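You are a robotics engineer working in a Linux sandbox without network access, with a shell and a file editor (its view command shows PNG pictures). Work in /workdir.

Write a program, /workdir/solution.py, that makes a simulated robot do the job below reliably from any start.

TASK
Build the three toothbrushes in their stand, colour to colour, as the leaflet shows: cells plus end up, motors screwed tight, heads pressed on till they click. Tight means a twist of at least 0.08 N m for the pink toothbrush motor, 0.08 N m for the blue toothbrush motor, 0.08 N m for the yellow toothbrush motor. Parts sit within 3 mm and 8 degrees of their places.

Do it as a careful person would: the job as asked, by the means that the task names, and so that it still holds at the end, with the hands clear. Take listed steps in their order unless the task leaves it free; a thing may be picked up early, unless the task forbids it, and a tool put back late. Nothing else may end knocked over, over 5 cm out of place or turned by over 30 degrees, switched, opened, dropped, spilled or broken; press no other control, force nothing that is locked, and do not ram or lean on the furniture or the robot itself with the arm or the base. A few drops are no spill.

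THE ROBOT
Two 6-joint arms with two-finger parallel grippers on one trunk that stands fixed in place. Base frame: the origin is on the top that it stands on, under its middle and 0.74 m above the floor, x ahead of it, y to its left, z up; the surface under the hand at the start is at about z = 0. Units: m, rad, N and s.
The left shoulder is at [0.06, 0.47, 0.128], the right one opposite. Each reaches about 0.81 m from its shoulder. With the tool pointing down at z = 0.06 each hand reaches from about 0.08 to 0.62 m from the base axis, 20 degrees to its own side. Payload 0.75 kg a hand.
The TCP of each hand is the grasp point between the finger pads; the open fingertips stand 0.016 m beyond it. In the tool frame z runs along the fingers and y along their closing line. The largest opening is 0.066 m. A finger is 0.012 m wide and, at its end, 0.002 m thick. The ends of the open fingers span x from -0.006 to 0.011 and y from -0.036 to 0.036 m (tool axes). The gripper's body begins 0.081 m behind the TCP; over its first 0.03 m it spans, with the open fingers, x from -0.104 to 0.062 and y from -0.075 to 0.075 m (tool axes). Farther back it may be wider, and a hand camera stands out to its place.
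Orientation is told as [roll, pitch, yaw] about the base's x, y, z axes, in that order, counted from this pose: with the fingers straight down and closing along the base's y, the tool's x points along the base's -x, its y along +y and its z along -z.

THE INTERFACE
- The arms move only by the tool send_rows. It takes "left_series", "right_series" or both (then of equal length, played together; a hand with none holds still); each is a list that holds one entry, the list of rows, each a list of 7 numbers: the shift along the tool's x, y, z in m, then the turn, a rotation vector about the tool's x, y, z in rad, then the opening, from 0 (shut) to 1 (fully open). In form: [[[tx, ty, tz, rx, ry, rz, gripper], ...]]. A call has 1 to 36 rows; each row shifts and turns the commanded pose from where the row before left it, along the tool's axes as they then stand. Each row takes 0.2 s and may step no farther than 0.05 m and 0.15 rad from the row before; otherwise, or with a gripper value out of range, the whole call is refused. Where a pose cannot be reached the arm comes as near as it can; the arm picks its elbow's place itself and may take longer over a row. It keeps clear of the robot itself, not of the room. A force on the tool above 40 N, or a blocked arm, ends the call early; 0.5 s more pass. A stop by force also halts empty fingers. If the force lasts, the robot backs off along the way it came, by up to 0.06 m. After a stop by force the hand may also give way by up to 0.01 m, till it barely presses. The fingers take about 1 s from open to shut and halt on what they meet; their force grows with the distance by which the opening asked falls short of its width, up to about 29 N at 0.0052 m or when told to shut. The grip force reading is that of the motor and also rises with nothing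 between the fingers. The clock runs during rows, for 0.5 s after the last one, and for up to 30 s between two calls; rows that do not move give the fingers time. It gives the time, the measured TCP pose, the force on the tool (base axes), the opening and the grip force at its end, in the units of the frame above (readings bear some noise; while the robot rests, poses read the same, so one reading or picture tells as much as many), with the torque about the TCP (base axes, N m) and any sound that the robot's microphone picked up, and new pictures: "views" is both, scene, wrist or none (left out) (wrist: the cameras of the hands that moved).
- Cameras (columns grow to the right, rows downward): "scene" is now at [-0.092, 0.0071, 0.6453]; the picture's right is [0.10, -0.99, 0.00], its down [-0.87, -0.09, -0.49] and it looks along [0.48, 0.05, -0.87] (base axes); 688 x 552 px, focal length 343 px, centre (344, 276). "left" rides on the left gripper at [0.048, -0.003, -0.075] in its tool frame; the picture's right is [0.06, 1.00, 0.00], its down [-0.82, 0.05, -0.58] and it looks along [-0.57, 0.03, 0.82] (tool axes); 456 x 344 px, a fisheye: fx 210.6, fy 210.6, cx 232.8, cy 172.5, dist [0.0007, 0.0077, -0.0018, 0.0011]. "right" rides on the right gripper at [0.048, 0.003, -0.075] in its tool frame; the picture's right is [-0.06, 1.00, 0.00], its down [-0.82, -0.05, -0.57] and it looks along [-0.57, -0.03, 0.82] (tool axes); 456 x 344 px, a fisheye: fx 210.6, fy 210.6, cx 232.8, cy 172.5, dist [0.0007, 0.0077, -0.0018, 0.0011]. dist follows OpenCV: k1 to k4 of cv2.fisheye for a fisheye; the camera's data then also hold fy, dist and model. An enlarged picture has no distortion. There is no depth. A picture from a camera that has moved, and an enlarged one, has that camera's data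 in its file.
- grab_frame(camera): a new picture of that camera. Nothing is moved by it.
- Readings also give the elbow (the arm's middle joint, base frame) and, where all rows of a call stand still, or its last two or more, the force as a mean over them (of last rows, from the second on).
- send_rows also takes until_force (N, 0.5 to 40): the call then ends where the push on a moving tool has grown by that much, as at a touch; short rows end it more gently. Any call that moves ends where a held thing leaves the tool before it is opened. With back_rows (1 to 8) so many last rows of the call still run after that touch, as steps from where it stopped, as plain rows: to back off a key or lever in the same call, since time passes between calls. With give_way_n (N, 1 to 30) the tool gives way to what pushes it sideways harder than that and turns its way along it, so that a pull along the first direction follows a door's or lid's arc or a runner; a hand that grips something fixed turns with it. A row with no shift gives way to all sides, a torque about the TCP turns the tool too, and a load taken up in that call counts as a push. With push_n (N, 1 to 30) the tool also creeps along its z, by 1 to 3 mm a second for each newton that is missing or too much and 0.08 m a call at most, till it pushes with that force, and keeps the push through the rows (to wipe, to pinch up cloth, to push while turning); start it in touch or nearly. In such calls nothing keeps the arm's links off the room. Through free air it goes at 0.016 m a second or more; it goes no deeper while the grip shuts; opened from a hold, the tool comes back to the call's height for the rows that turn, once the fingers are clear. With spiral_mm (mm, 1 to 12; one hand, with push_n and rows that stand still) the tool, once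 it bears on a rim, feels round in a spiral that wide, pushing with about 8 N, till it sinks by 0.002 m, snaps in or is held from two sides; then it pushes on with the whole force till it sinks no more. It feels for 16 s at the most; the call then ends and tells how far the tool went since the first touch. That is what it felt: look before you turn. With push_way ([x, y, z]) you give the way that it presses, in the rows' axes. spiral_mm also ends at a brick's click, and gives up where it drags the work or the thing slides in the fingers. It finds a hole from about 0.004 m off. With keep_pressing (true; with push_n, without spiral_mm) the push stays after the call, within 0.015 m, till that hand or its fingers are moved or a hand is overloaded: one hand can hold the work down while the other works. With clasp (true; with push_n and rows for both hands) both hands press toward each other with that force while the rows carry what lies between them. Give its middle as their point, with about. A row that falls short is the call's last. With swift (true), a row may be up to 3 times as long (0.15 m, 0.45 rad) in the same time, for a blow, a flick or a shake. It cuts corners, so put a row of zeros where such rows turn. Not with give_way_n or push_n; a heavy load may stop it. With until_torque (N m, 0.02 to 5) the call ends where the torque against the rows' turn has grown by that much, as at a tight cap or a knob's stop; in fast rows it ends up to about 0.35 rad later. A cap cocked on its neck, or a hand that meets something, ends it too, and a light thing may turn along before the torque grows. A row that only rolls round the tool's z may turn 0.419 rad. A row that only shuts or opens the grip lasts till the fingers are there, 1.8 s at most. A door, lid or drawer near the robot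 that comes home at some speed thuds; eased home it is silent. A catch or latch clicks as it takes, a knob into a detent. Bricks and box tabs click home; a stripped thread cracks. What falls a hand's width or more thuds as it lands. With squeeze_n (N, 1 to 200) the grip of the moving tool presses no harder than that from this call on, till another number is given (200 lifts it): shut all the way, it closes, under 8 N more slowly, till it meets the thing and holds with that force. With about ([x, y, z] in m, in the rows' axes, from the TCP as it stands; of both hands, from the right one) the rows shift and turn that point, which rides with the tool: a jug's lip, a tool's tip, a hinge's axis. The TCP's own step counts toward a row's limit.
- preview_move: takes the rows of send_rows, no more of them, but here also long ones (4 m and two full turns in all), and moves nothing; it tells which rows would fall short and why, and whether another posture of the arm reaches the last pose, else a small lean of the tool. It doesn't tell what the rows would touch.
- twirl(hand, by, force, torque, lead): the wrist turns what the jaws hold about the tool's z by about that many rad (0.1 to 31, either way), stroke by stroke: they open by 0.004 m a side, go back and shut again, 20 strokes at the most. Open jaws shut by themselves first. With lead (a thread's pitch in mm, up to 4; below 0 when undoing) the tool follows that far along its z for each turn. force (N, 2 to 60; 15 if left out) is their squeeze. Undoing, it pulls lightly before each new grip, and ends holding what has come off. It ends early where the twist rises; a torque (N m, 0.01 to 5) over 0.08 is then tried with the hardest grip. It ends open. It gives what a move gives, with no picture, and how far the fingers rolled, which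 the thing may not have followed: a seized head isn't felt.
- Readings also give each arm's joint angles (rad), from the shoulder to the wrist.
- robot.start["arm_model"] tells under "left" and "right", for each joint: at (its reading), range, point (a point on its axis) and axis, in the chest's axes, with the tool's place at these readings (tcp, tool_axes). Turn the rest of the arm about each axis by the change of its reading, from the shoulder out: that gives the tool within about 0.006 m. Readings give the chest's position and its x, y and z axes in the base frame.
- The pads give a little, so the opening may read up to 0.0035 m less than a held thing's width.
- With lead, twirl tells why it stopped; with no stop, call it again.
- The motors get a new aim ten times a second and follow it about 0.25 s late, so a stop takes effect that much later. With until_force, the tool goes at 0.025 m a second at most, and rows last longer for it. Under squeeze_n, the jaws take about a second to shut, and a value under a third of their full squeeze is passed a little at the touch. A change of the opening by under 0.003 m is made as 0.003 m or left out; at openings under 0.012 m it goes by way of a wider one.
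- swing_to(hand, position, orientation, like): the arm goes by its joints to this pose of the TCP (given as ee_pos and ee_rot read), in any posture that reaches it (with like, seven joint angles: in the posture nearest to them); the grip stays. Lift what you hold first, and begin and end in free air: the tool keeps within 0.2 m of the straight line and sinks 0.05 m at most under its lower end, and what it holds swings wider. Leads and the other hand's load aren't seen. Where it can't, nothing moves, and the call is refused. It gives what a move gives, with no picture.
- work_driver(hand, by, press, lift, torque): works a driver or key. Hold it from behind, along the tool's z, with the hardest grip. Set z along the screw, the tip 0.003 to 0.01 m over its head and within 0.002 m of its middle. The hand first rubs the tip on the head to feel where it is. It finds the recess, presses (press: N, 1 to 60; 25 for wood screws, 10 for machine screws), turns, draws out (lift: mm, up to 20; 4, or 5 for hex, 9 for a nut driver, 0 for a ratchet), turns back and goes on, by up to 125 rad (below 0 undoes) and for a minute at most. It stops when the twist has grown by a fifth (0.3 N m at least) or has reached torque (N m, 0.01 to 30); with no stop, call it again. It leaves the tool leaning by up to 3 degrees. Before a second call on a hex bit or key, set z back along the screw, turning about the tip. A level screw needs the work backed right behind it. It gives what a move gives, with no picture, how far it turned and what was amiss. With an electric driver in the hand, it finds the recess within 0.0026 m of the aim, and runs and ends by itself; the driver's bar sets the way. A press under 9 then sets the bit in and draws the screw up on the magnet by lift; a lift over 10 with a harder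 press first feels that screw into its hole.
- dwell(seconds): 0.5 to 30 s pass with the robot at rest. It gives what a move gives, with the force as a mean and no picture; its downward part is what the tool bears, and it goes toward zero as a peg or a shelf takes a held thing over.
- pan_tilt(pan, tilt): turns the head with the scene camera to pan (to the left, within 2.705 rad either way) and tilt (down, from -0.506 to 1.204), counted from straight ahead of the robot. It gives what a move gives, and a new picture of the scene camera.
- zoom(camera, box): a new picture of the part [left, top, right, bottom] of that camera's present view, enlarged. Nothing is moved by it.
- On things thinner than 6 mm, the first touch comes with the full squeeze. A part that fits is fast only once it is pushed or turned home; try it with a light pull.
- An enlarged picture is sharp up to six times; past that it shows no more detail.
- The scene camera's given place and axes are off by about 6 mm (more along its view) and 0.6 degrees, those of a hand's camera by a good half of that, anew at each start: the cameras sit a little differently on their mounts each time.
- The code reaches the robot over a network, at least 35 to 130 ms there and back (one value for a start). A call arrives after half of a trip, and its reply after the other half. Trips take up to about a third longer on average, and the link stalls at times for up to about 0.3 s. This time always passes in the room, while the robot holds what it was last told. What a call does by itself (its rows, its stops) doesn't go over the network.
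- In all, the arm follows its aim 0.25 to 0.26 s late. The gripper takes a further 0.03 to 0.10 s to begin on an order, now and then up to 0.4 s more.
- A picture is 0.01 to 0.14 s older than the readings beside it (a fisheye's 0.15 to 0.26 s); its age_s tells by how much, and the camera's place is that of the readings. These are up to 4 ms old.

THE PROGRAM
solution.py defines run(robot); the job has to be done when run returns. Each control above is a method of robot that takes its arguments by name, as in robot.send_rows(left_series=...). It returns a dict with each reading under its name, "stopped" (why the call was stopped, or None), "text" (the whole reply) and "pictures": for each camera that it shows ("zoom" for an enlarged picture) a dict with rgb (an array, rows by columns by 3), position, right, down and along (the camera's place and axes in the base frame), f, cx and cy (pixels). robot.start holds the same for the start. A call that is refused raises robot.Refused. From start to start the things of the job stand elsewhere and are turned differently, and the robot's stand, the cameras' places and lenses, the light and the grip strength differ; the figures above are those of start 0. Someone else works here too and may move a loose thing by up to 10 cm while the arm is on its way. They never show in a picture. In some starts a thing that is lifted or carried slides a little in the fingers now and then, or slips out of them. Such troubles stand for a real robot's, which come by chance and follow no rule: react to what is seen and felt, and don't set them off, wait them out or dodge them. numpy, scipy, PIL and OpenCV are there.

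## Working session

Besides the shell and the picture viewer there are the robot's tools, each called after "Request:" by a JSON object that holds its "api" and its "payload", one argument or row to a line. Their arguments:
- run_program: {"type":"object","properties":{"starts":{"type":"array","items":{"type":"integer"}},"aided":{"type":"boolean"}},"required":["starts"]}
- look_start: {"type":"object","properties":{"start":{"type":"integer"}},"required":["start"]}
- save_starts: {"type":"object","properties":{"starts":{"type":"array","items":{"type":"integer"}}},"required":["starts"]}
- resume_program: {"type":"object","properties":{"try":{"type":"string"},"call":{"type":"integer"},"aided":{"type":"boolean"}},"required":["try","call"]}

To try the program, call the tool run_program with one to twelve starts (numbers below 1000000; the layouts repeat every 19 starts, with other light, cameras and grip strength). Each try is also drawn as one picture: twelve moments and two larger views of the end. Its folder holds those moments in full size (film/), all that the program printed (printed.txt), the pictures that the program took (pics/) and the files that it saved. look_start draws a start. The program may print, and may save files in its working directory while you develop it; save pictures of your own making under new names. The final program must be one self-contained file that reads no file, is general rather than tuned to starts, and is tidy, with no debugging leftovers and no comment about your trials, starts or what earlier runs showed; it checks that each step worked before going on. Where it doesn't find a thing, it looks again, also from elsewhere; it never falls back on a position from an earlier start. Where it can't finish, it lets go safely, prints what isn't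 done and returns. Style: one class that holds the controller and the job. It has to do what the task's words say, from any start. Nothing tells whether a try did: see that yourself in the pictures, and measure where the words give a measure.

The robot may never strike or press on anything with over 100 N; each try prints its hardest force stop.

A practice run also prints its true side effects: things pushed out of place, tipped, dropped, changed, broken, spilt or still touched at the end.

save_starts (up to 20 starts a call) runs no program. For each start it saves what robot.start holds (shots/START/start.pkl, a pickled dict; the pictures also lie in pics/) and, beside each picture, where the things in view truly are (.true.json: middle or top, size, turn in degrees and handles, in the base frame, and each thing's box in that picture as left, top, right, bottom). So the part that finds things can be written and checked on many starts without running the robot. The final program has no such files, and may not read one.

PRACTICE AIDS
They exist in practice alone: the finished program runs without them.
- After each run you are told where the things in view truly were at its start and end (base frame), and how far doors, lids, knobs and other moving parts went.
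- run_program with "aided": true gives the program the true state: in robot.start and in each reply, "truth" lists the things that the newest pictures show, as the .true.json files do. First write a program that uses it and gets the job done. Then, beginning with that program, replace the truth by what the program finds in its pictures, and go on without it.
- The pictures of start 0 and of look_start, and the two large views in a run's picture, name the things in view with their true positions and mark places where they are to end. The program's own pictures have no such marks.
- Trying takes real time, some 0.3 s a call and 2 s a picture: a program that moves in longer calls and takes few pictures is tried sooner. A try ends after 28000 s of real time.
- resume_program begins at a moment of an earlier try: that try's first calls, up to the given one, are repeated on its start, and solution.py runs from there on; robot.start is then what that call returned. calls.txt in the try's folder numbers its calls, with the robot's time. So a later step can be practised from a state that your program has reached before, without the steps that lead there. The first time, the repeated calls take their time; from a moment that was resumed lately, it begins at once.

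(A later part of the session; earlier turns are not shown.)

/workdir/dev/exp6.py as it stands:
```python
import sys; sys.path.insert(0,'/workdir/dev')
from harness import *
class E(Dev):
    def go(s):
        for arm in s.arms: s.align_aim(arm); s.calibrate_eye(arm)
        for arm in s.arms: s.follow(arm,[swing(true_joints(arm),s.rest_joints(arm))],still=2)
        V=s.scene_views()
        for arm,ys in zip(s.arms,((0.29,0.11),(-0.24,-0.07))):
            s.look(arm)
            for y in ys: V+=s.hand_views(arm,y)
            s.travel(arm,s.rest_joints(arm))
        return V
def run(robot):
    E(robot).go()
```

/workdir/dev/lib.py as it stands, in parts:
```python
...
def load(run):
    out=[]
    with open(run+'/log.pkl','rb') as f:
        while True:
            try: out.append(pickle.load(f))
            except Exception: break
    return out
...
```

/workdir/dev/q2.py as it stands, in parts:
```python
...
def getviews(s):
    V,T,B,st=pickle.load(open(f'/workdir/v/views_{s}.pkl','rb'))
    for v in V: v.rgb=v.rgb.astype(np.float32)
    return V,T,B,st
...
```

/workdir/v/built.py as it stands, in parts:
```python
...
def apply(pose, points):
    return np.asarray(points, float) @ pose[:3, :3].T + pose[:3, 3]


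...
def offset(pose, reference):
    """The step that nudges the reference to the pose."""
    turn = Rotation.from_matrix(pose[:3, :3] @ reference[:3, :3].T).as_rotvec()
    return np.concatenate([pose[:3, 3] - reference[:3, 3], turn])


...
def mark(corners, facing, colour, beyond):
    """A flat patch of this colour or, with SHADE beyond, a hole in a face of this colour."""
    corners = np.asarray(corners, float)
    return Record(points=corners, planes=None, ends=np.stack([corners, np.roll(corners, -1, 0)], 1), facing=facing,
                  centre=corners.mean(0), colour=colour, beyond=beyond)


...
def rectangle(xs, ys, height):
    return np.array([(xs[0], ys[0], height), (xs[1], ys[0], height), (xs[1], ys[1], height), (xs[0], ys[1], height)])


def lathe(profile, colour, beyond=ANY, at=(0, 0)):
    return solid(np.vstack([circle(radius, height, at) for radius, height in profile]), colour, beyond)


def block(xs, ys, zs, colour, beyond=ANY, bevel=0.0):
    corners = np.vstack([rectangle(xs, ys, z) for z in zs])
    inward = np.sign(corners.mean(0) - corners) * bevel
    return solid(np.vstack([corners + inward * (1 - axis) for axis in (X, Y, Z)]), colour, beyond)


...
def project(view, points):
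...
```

View /workdir/v/s.jpg

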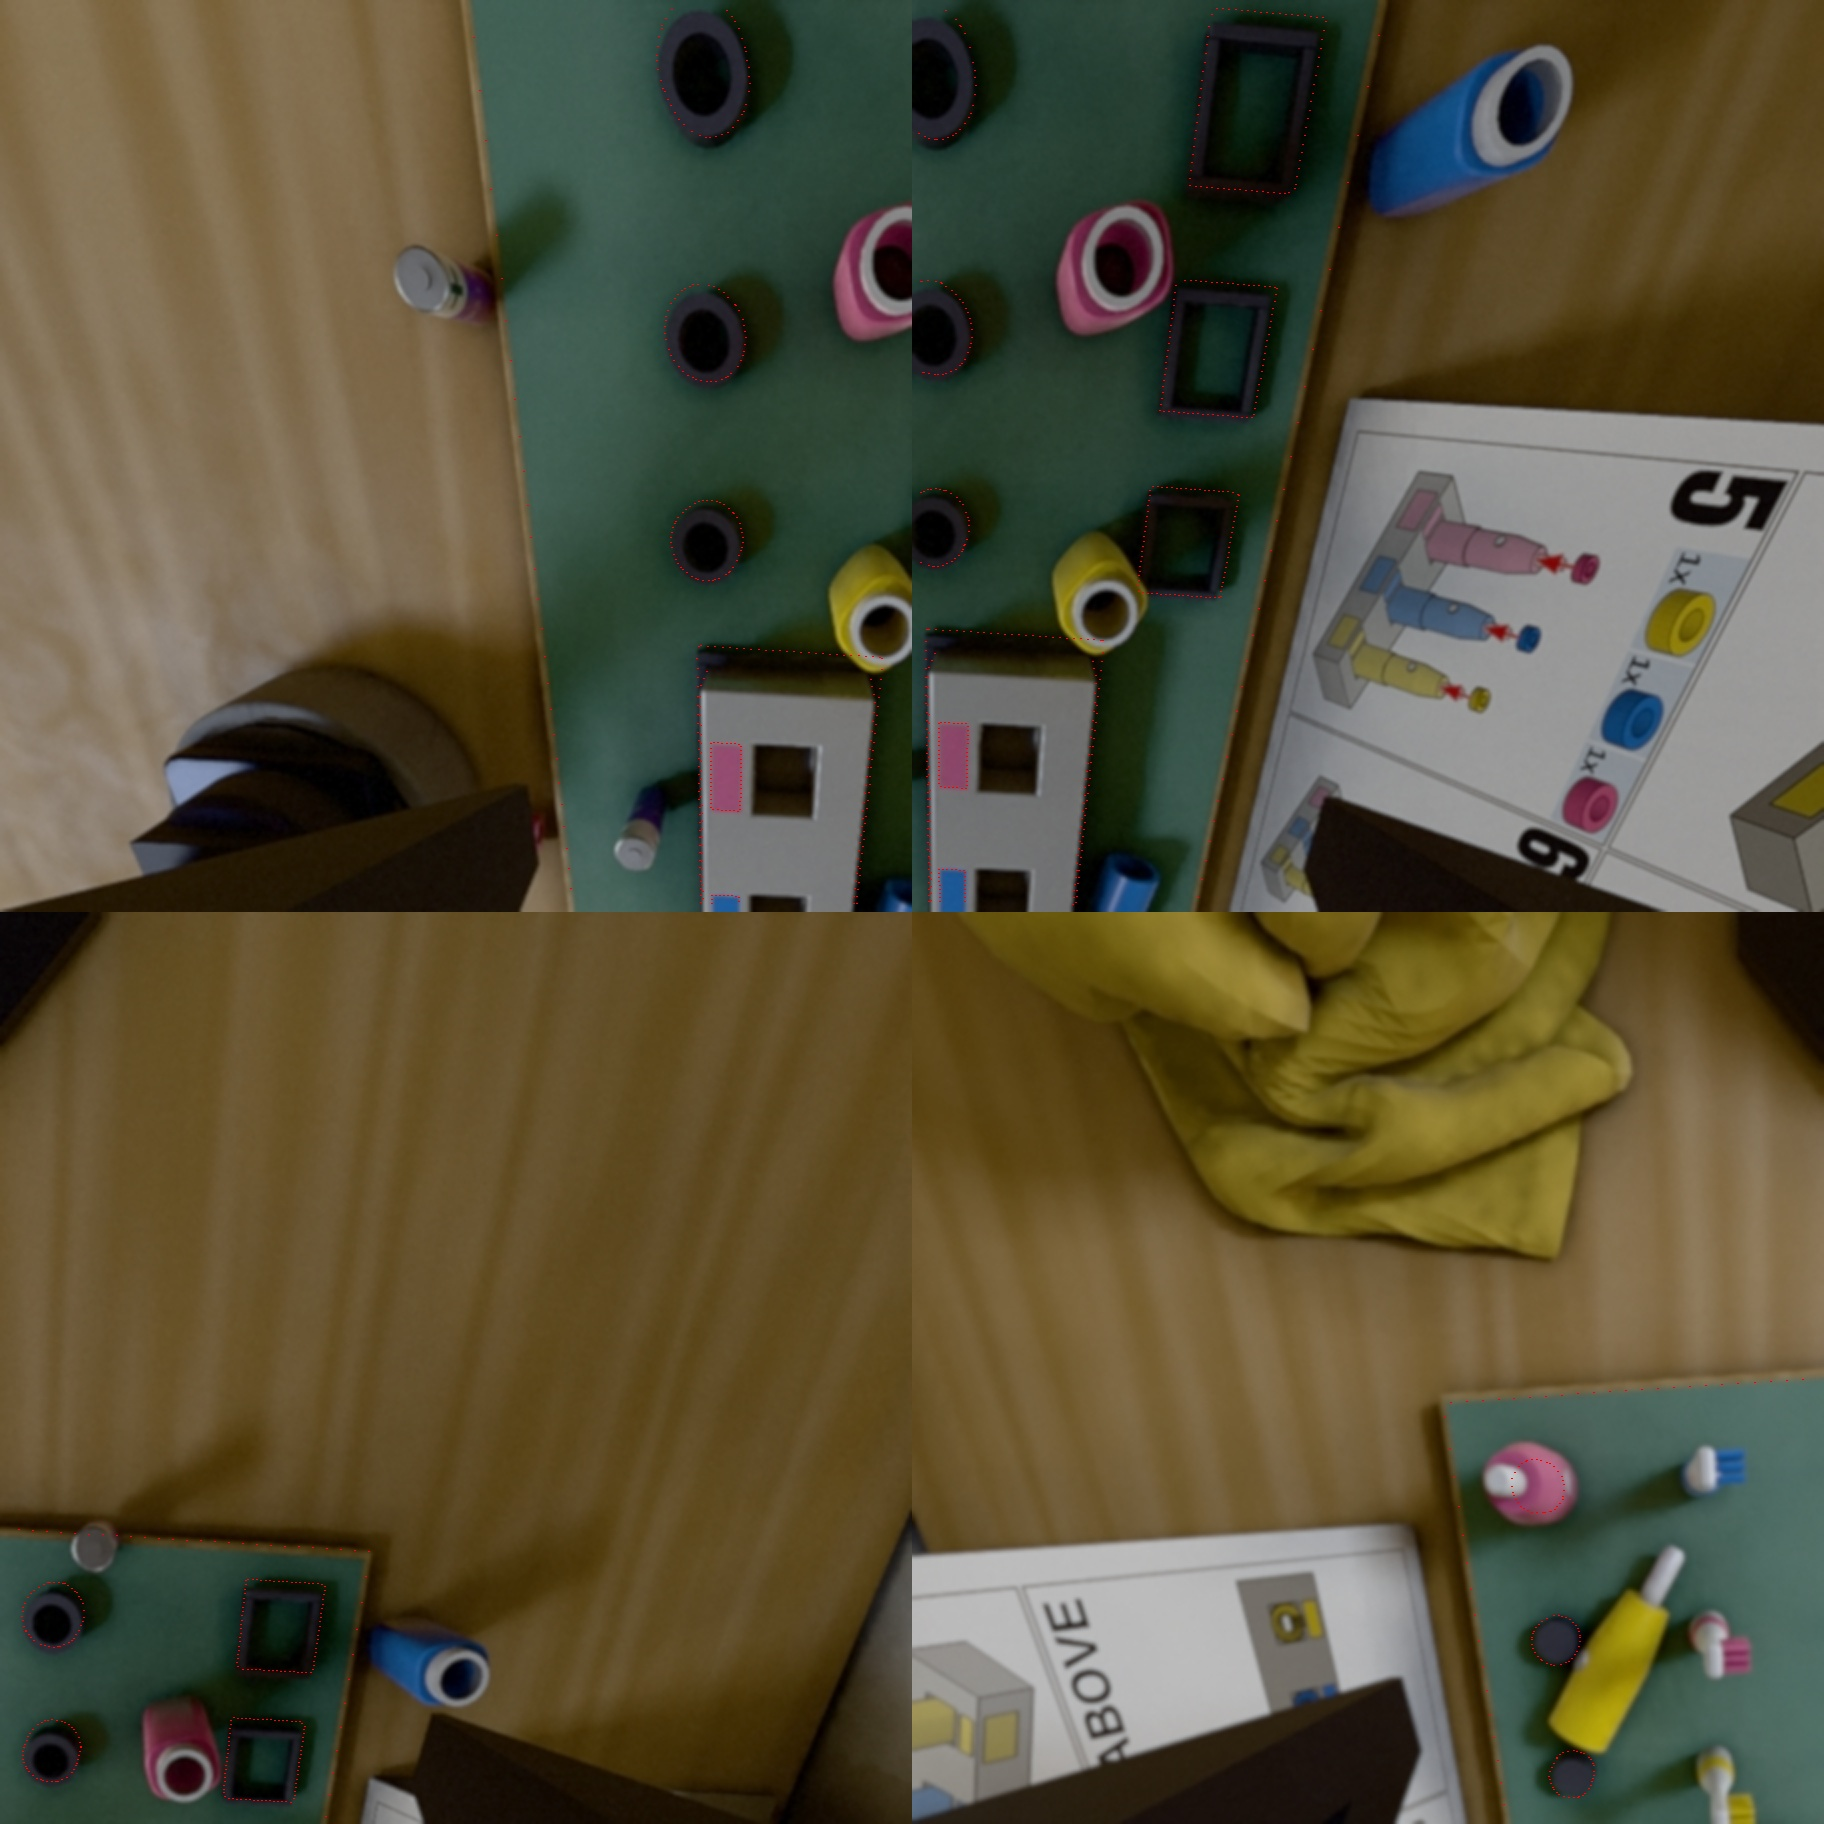

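```bash
cd /workdir && cat > dev/q6.py <<'E'
from q2 import *
from scipy.optimize import least_squares
names=['stand_hx','stand_hy','rim_hx','rim_hy','rim_z','mat_hx','mat_hy','nest_x','nest_hx','nest_hy','nest_z','cup_x','cup_r','cup_z','peg_x','peg_r','peg_z','y0','dy','lab_x0','lab_x1','lab_hy','fl_z0','fl_z1','fl_hy','px','py']
p0=np.array([30.1,94.1,34.3,98.5,19,92,276.9,60,14.9,16.8,22,-30,11.5,28,60,9,24,135,56,-26.3,-15.6,12.8,23.6,46.5,17.2,0,0])
def model(p):
    q=Record(**dict(zip(names,p/1000))); T=BOARD_TOP
    S=[block((-q.stand_hx,q.stand_hx),(-q.stand_hy,q.stand_hy),(T,STAND_TOP),WHITE,GREEN,0.0013),block((-q.rim_hx,q.rim_hx),(-q.rim_hy,q.rim_hy),(T,q.rim_z),BLACK,GREEN),mark(rectangle((-q.mat_hx,q.mat_hx),(-q.mat_hy,q.mat_hy),0.0143),Z,GREEN,WOOD)]
    for y in q.y0+q.dy*np.arange(3):
        S+=[block((q.nest_x-q.nest_hx,q.nest_x+q.nest_hx),(y-q.nest_hy,y+q.nest_hy),(T,q.nest_z),BLACK,GREEN),lathe([(q.cup_r,T),(q.cup_r,q.cup_z)],BLACK,GREEN,(q.cup_x,y)),lathe([(q.peg_r,T),(q.peg_r,q.peg_z)],BLACK,GREEN,(q.peg_x,-y))]
    for c,y in POCKET_Y.items(): S+=[mark(rectangle((q.lab_x0,q.lab_x1),(y-q.lab_hy,y+q.lab_hy),STAND_TOP),Z,c,WHITE),mark(rectangle((q.fl_z0,q.fl_z1),(y-q.fl_hy,y+q.fl_hy),-0.0301)[:,::-1],-X,c,WHITE)]
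    return S
lab=['stand','rim','mat']+['nest','cup','peg']*3+['top','front']*3
acc={}
for s in (1,2,3,6,8,10,17,18):
    V,T,B,st=getviews(s); parts=pickle.load(open(f'/workdir/v/state_{s}.pkl','rb'))['parts']; cov=[(p.shapes,p.pose) for p in parts if p.pose is not None]
    for g,G in enumerate([V[:3],V[3:5],V[5:7],V[7:9],V[9:11]]):
        f=fit(G,BOARD,np.eye(4),np.diag([.004]*3+[.02]*3)**2,(8,5,4,4),cov,4); print(s,g,round(f.share,2),offset(f.pose,np.eye(4))*1000)
        for v,rows,px,n,q in f.seen:
            P=apply(f.pose,rows[:,:3]); sl=np.sum((project(v,P+1e-5*rows[:,3:6])-project(v,P))*n,1)/1e-5; e=np.sum((px-project(v,P))*n,1)/sl*1000
            for r,x in zip(rows,e): acc.setdefault((g>0,lab[int(r[8])],int(np.round(np.arctan2(r[4],r[3])/(np.pi/2)))%4),[]).append(x)
for g in (False,True):
  for l in dict.fromkeys(lab): print('hand' if g else 'scene',l,*[f"{'+x +y -x -y'.split()[d]}:{np.median(acc[g,l,d]):.2f}~{1.48*np.median(abs(acc[g,l,d]-np.median(acc[g,l,d]))):.2f}({len(acc[g,l,d])})" for d in range(4) if (g,l,d) in acc])
E
python3 dev/q6.py | awk 'NR<=10 || /hand|scene/'
```

```text
1 0 0.77 [ 0.0201  0.0166  0.1012 -0.2123  0.3021  0.1086]
1 1 0.69 [ 0.6888 -1.3516 -0.5499 -3.2898  2.3262  4.9971]
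1 2 0.52 [-0.0501  0.0091 -0.1688  0.6094  0.1339 -0.0224]
1 3 0.79 [-0.6477  0.0441 -0.4325 -2.8577 -2.3864  2.1099]
1 4 0.52 [-0.252  -0.0952 -0.3485 -4.3034  2.8637  1.9588]
2 0 0.66 [-0.0616 -0.1048 -0.1857 -0.4266  3.8336 -0.1784]
2 1 0.62 [-0.88   -2.8294 -2.2226  0.0173 16.7902 -1.7547]
2 2 0.4 [-1.0248 -2.7846 -3.4407 -1.6714 13.3023 -2.1811]
2 3 0.74 [-0.4881  0.051  -0.3578 -4.6379  1.1258  1.8852]
2 4 0.54 [-0.1191 -0.1451 -0.1504 -3.4717  1.9054  1.0932]
scene stand +x:0.04~0.13(461) +y:-0.17~0.06(131) -x:-0.23~0.14(44) -y:-0.06~0.09(251)
scene rim +x:0.43~0.19(3) +y:0.08~0.37(120) -x:0.04~0.11(876) -y:0.08~0.14(95)
scene mat +x:0.52~0.62(675) +y:0.03~0.25(266) -x:0.15~0.13(829) -y:-0.11~0.20(146)
scene nest +x:0.13~0.75(427) +y:-0.05~0.83(296) -x:0.08~0.16(383) -y:0.00~0.25(390)
scene cup +x:0.01~0.09(243) +y:-0.04~0.14(285) -x:-0.01~0.11(285) -y:0.04~0.11(342)
scene peg +x:-0.26~0.33(155) +y:0.02~0.15(118) -x:0.10~0.12(151) -y:-0.07~0.34(150)
scene top +x:0.18~0.12(385) +y:0.13~0.11(168) -x:-0.18~0.18(384) -y:0.00~0.10(161)
scene front +x:-0.14~0.48(600) +y:-0.22~0.14(115) -x:-0.11~0.11(476) -y:-0.28~0.14(103)
hand stand +x:0.15~0.17(16) +y:0.02~0.03(23) -x:0.03~0.06(990) -y:-0.00~0.02(194)
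hand rim +x:0.18~0.58(17) +y:2.34~0.44(110) -x:0.06~0.74(134) -y:0.22~0.36(280)
hand mat +x:-0.08~0.11(505) +y:-0.01~0.08(412) -x:-0.03~0.11(664) -y:-0.00~0.05(355)
hand nest +x:0.10~0.44(97) +y:0.36~1.01(148) -x:-0.61~0.82(338) -y:-0.10~0.76(252)
hand cup +x:0.06~0.25(119) +y:0.05~0.13(310) -x:-0.01~0.09(341) -y:0.05~0.11(351)
hand peg +x:-0.16~0.33(110) +y:-0.13~0.61(116) -x:-0.04~0.15(182) -y:-0.03~0.13(148)
hand top +x:0.03~0.08(448) +y:0.02~0.10(229) -x:-0.01~0.21(444) -y:-0.03~0.22(179)
hand front
```

```bash
cd /workdir; ls; ls src dev v | head -150; wc -l src/*.py
```

```text
dev
mont.py
pics
runs
shots
solution.py
src
start0
v
dev:
__pycache__
cam.py
core.py
exp.py
exp1.py
exp2.py
exp3.py
exp4.py
exp5.py
exp6.py
harness.py
kin.py
lib.py
m1.py
o1.py
old
p1.py
p2.py
p3.py
q1.py
q2.py
q3.py
q4.py
q5.py
q6.py
s1.py
s2.py
s3.py
s4.py
s5.py
s6.py
s7.py
s8.py
s9.py
sheet.py
t1.py
t2.py
t3.py
t4.py
t5.py
t6.py
t7.py
t8.py
tr.py
truth.py
vis.py

src:
a_geometry.py
b_things.py
c_vision.py
d_arm.py
e_plan.py
f_search.py
g_control.py

v:
a.jpg
a.png
b.png
built.py
eyes.pkl
fric.npy
log.pkl
m0.png
m1.png
m2.png
o1.jpg
p1a.txt
p1b.txt
poses.pkl
q2_0.jpg
q2_0.txt
q2_1.jpg
q2_1.txt
q2_10.jpg
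q2_10.txt
q2_17.jpg
q2_17.txt
q2_18.jpg
q2_18.txt
q2_2.jpg
q2_2.txt
q2_3.jpg
q2_3.txt
q2_6.jpg
q2_6.txt
q2_8.jpg
q2_8.txt
s.jpg
state_0.pkl
state_1.pkl
state_10.pkl
state_17.pkl
state_18.pkl
state_2.pkl
state_3.pkl
state_6.pkl
state_8.pkl
trace.txt
views_0.pkl
views_1.pkl
views_10.pkl
views_11.pkl
views_12.pkl
views_13.pkl
views_14.pkl
views_15.pkl
views_16.pkl
views_17.pkl
views_18.pkl
views_2.pkl
views_3.pkl
views_4.pkl
views_5.pkl
views_6.pkl
views_7.pkl
views_8.pkl
views_9.pkl
zooms.pkl
  156 src/a_geometry.py
   99 src/b_things.py
  165 src/c_vision.py
  133 src/d_arm.py
  267 src/e_plan.py
  171 src/f_search.py
  263 src/g_control.py
 1254 total
```

```bash
cd /workdir; cat src/a_geometry.py src/b_things.py
```

```text
"""Builds three battery toothbrushes in their stand with a two-armed robot.

The world frame is that of the work board: its origin lies on the table under the middle of the stand, y runs along
the stand towards the pink pocket and x points away from the labels. A part's own frame has its origin in the middle
of its foot and z along its axis. Poses are 4 x 4 matrices, units are m, rad and N.
"""
from functools import cache
from itertools import combinations
from types import SimpleNamespace as Record

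import cv2
import numpy as np
from scipy.spatial import ConvexHull
from scipy.spatial.transform import Rotation

X, Y, Z = np.eye(3)
PINK, BLUE, YELLOW, PURPLE, WHITE, BLACK, GREEN, WOOD = range(8)
ANY, SHADE = -1, -2


# ---------------------------------------------------------------------------------------------------------------------
# Poses

def frame(position=(0, 0, 0), axes=np.eye(3)):
    pose = np.eye(4)
    pose[:3, 3], pose[:3, :3] = position, axes
    return pose


def rotation(vector):
    return cv2.Rodrigues(np.asarray(vector, float))[0]


def inverse(pose):
    return frame(-pose[:3, :3].T @ pose[:3, 3], pose[:3, :3].T)


def apply(pose, points):
    return np.asarray(points, float) @ pose[:3, :3].T + pose[:3, 3]


def norm(vectors):
    return np.sqrt(np.sum(np.square(vectors), axis=-1))


def unit(vectors):
    return np.asarray(vectors, float) / np.maximum(norm(vectors), 1e-12)[..., None]


def cross(a, b):
    return a[..., [1, 2, 0]] * b[..., [2, 0, 1]] - a[..., [2, 0, 1]] * b[..., [1, 2, 0]]


def angle_between(a, b):
    return np.arccos(np.clip(unit(a) @ unit(b), -1, 1))


def turn_onto(a, b):
    """The least rotation that takes direction a to direction b."""
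    return rotation(unit(cross(a, b)) * angle_between(a, b))


def shifted(pose, shift):
    return frame(pose[:3, 3] + shift, pose[:3, :3])


def nudged(pose, step):
    """The pose shifted by step[:3] and turned about its own origin by step[3:], both in the outer axes."""
    return frame(pose[:3, 3] + step[:3], rotation(step[3:]) @ pose[:3, :3])


def offset(pose, reference):
    """The step that nudges the reference to the pose."""
    turn = Rotation.from_matrix(pose[:3, :3] @ reference[:3, :3].T).as_rotvec()
    return np.concatenate([pose[:3, 3] - reference[:3, 3], turn])


def ramp(value, zero, one):
    return np.clip((value - zero) / (one - zero), 0, 1)


# ---------------------------------------------------------------------------------------------------------------------
# Shapes: convex solids and flat marks, each with its colour and the colour expected beyond its outline

def solid(points, colour, beyond=ANY):
    points = np.asarray(points, float)
    hull = ConvexHull(points)
    planes, face = np.unique(hull.equations.round(6), axis=0, return_inverse=True)
    face = face.ravel()
    edges = np.array([(*np.delete(hull.simplices[i], k), face[i], face[j]) for i, row in enumerate(hull.neighbors)
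                      for k, j in enumerate(row) if i < j and face[i] != face[j]])
    centre = (points.max(0) + points.min(0)) / 2
    return Record(points=points[hull.vertices], planes=planes, ends=points[edges[:, :2]], faces=edges[:, 2:],
                  centre=centre, radius=norm(points - centre).max(), colour=colour, beyond=beyond)


def mark(corners, facing, colour, beyond):
    """A flat patch of this colour or, with SHADE beyond, a hole in a face of this colour."""
    corners = np.asarray(corners, float)
    return Record(points=corners, planes=None, ends=np.stack([corners, np.roll(corners, -1, 0)], 1), facing=facing,
                  centre=corners.mean(0), colour=colour, beyond=beyond)


def circle(radius, height, at=(0, 0), sides=24):
    angles = np.arange(sides) * 2 * np.pi / sides
    return np.column_stack([at[0] + radius * np.cos(angles), at[1] + radius * np.sin(angles), np.full(sides, height)])


def rounded_square(half_x, half_y, height, power):
    points = circle(1, height, sides=32)
    points[:, :2] = np.sign(points[:, :2]) * np.abs(points[:, :2]) ** (2 / power) * [half_x, half_y]
    return points


def rectangle(xs, ys, height):
    return np.array([(xs[0], ys[0], height), (xs[1], ys[0], height), (xs[1], ys[1], height), (xs[0], ys[1], height)])


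def lathe(profile, colour, beyond=ANY, at=(0, 0)):
    return solid(np.vstack([circle(radius, height, at) for radius, height in profile]), colour, beyond)


def block(xs, ys, zs, colour, beyond=ANY, bevel=0.0):
    corners = np.vstack([rectangle(xs, ys, z) for z in zs])
    inward = np.sign(corners.mean(0) - corners) * bevel
    return solid(np.vstack([corners + inward * (1 - axis) for axis in (X, Y, Z)]), colour, beyond)


def silhouette(shape, eye):
    """The edges that make up the shape's outline as seen from the eye."""
    if shape.planes is None:
        return shape.ends if unit(eye - shape.centre) @ shape.facing > 0.2 else shape.ends[:0]
    front = shape.planes[:, :3] @ eye + shape.planes[:, 3] > 0
    return shape.ends[front[shape.faces[:, 0]] != front[shape.faces[:, 1]]]


def hidden_by(shapes, eye, points, slack=0.0005):
    """Which of the points lie behind or within one of the solids."""
    rays = points - eye
    length = norm(rays)
    hidden = np.zeros(len(points), bool)
    for shape in shapes:
        if shape.planes is None:
            continue
        towards = shape.centre - eye
        near = towards @ towards - (rays @ towards / length) ** 2 < shape.radius ** 2
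        if near.any():
            start = shape.planes[:, :3] @ eye + shape.planes[:, 3] + slack / 2
            slope = rays[near] @ shape.planes[:, :3].T + 1e-12
            crossing = -start / slope
            enter = np.where(slope < 0, crossing, 0).max(1)
            leave = np.where(slope > 0, crossing, np.inf).min(1)
            hidden[near] |= (enter < leave) & (enter < 1 - slack / length[near])
    return hidden


# ---------------------------------------------------------------------------------------------------------------------
# The things of the job

COLOUR_NAMES = {PINK: 'pink', BLUE: 'blue', YELLOW: 'yellow', PURPLE: 'dry'}
POCKET_Y = {PINK: 0.062, BLUE: 0.0, YELLOW: -0.062}
BOARD_HALF, BOARD_TOP, STAND_TOP = np.array([0.095, 0.280]), 0.014, 0.050
HOLDER_Y = (0.135, 0.191, 0.247)


def board_shapes():
    shapes = [block((-0.0301, 0.0301), (-0.0941, 0.0941), (BOARD_TOP, STAND_TOP), WHITE, GREEN, 0.0013),
              block((-0.0343, 0.0343), (-0.0985, 0.0985), (BOARD_TOP, 0.019), BLACK, GREEN),
              mark(rectangle((-0.092, 0.092), (-0.2769, 0.2769), 0.0143), Z, GREEN, WOOD)]
    for y in HOLDER_Y:
        shapes += [block((0.0451, 0.0749), (y - 0.0168, y + 0.0168), (BOARD_TOP, 0.022), BLACK, GREEN),
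                   lathe([(0.0115, BOARD_TOP), (0.0115, 0.028)], BLACK, GREEN, (-0.030, y)),
                   lathe([(0.009, BOARD_TOP), (0.009, 0.024)], BLACK, GREEN, (0.060, -y))]
    for colour, y in POCKET_Y.items():
        front = rectangle((0.0236, 0.0465), (y - 0.0172, y + 0.0172), -0.0301)[:, ::-1]
        shapes += [mark(rectangle((-0.0263, -0.0156), (y - 0.0128, y + 0.0128), STAND_TOP), Z, colour, WHITE),
                   mark(front, -X, colour, WHITE)]
    return shapes


def part_shapes(kind, colour):
    if kind == 'handle':
        body = [rounded_square(0.0111 - inset, 0.0130 - inset, height, 3.2)
                for inset, height in ((0.0016, 0), (0, 0.002), (0, 0.0605), (0.0016, 0.0623))]
        return [solid(np.vstack(body), colour), lathe([(0.0095, 0.0615), (0.0095, 0.070)], WHITE),
                mark(circle(0.0075, 0.070), Z, WHITE, SHADE)]
    if kind == 'cell':
        return [lathe([(0.0071, 0), (0.0071, 0.0338)], PURPLE), lathe([(0.0071, 0.0338), (0.0071, 0.0487)], WHITE)]
    if kind == 'motor':
        return [lathe([(0.0126, 0), (0.0126, 0.034), (0.009, 0.0598)], colour),
                lathe([(0.004, 0.059), (0.004, 0.080), (0.0024, 0.082)], WHITE)]
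    if kind == 'ring':
        return [lathe([(0.009, 0), (0.009, 0.008)], colour), mark(circle(0.0045, 0.008), Z, colour, SHADE),
                mark(circle(0.0045, 0), -Z, colour, SHADE)]
    return [lathe([(0.0071, 0), (0.0071, 0.015)], WHITE), lathe([(0.0071, 0.015), (0.0058, 0.0267)], colour),
            lathe([(0.0058, 0.0267), (0.0032, 0.039)], WHITE), lathe([(0.0032, 0.038), (0.0029, 0.053)], WHITE),
            block((-0.0022, 0.0028), (-0.0053, 0.0053), (0.052, 0.0753), WHITE, bevel=0.001),
            block((-0.011, -0.0022), (-0.0042, 0.0042), (0.0565, 0.0728), colour)]


BOARD = board_shapes()


# The parts in the leaflet's order. bulk: cylinders (radius, from, to) that fill the part; grips: the heights on the part
# at which the pads may take it, each with the place along the tool's z where its axis then crosses them; mouth: the
# height at which its foot meets what takes it; seat: the height at which it is let go; fits: the spins at which it fits.
SPINS = np.radians(np.arange(0, 360, 15))
FORMS = {
    'handle': Record(length=0.070, width=0.023, bulk=[(0.013, 0, 0.062), (0.0095, 0.062, 0.070)],
                     grips=[(0.050, 0.009), (0.040, 0.009)], mouth=STAND_TOP, seat=0.026, fits=[0, 12], symmetry=12),
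    'cell': Record(length=0.050, width=0.014, bulk=[(0.007, 0, 0.050)],
                   grips=[(0.042, 0.0115), (0.042, 0.0135), (0.025, 0.012)], mouth=0.096, seat=0.060, fits=range(24), symmetry=1),
    'motor': Record(length=0.082, width=0.025, bulk=[(0.0126, 0, 0.045), (0.0105, 0.045, 0.060), (0.004, 0.060, 0.082)],
                    grips=[(0.029, 0.009), (0.017, 0.0105), (0.042, 0.0105)], mouth=0.107, seat=0.094, fits=range(24), symmetry=1),
    'ring': Record(length=0.008, width=0.018, bulk=[(0.009, 0, 0.008)],
                   grips=[(0.0045, 0.0135)], mouth=0.170, seat=0.150, fits=range(24), symmetry=1),
    'head': Record(length=0.075, width=0.014, bulk=[(0.007, 0, 0.035), (0.005, 0.035, 0.052), (0.009, 0.052, 0.075)],
                   grips=[(0.012, 0.009), (0.013, 0.0125)], mouth=0.170, seat=0.156, fits=[0], symmetry=24)}
SCREWED_SEAT = 0.088


def make_part(kind, colour):
    return Record(kind=kind, colour=colour, name=f'{COLOUR_NAMES[colour]} {kind}', form=FORMS[kind],
                  shapes=part_shapes(kind, colour), pose=None, pocket=None)


def seat_pose(part, pocket):
    return frame((0, POCKET_Y[pocket], part.form.seat))


def ground(points):
    """The height of the board or the table under the points."""
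    return np.where(np.all(np.abs(points[..., :2]) < BOARD_HALF, axis=-1), BOARD_TOP, 0.0)


def standing(spots):
    """The poses of a part that stands on these spots."""
    poses = np.tile(np.eye(4), (len(spots), 1, 1))
    poses[:, :2, 3], poses[:, 2, 3] = spots, ground(spots)
    return poses


def lying(form, spots, heading):
    """The poses of a part that lies with its middle over these spots, its top towards the heading and its x down."""
    along, (radius, _, _) = rotation(heading * Z) @ X, form.bulk[0]
    body = max(high for size, _, high in form.bulk if size > 0.75 * radius)
    middles = np.column_stack([spots, np.zeros(len(spots))])
    foot, top = (middles + along * (height - form.length / 2) for height in (0, body))
    foot[:, 2], top[:, 2] = ground(foot) + radius, ground(top) + radius
    poses = np.tile(np.eye(4), (len(spots), 1, 1))
    poses[:, :3, 1], poses[:, :3, 2], poses[:, :3, 3] = cross(Z, along), unit(top - foot), foot
    poses[:, :3, 0] = cross(poses[:, :3, 1], poses[:, :3, 2])
    return poses
```

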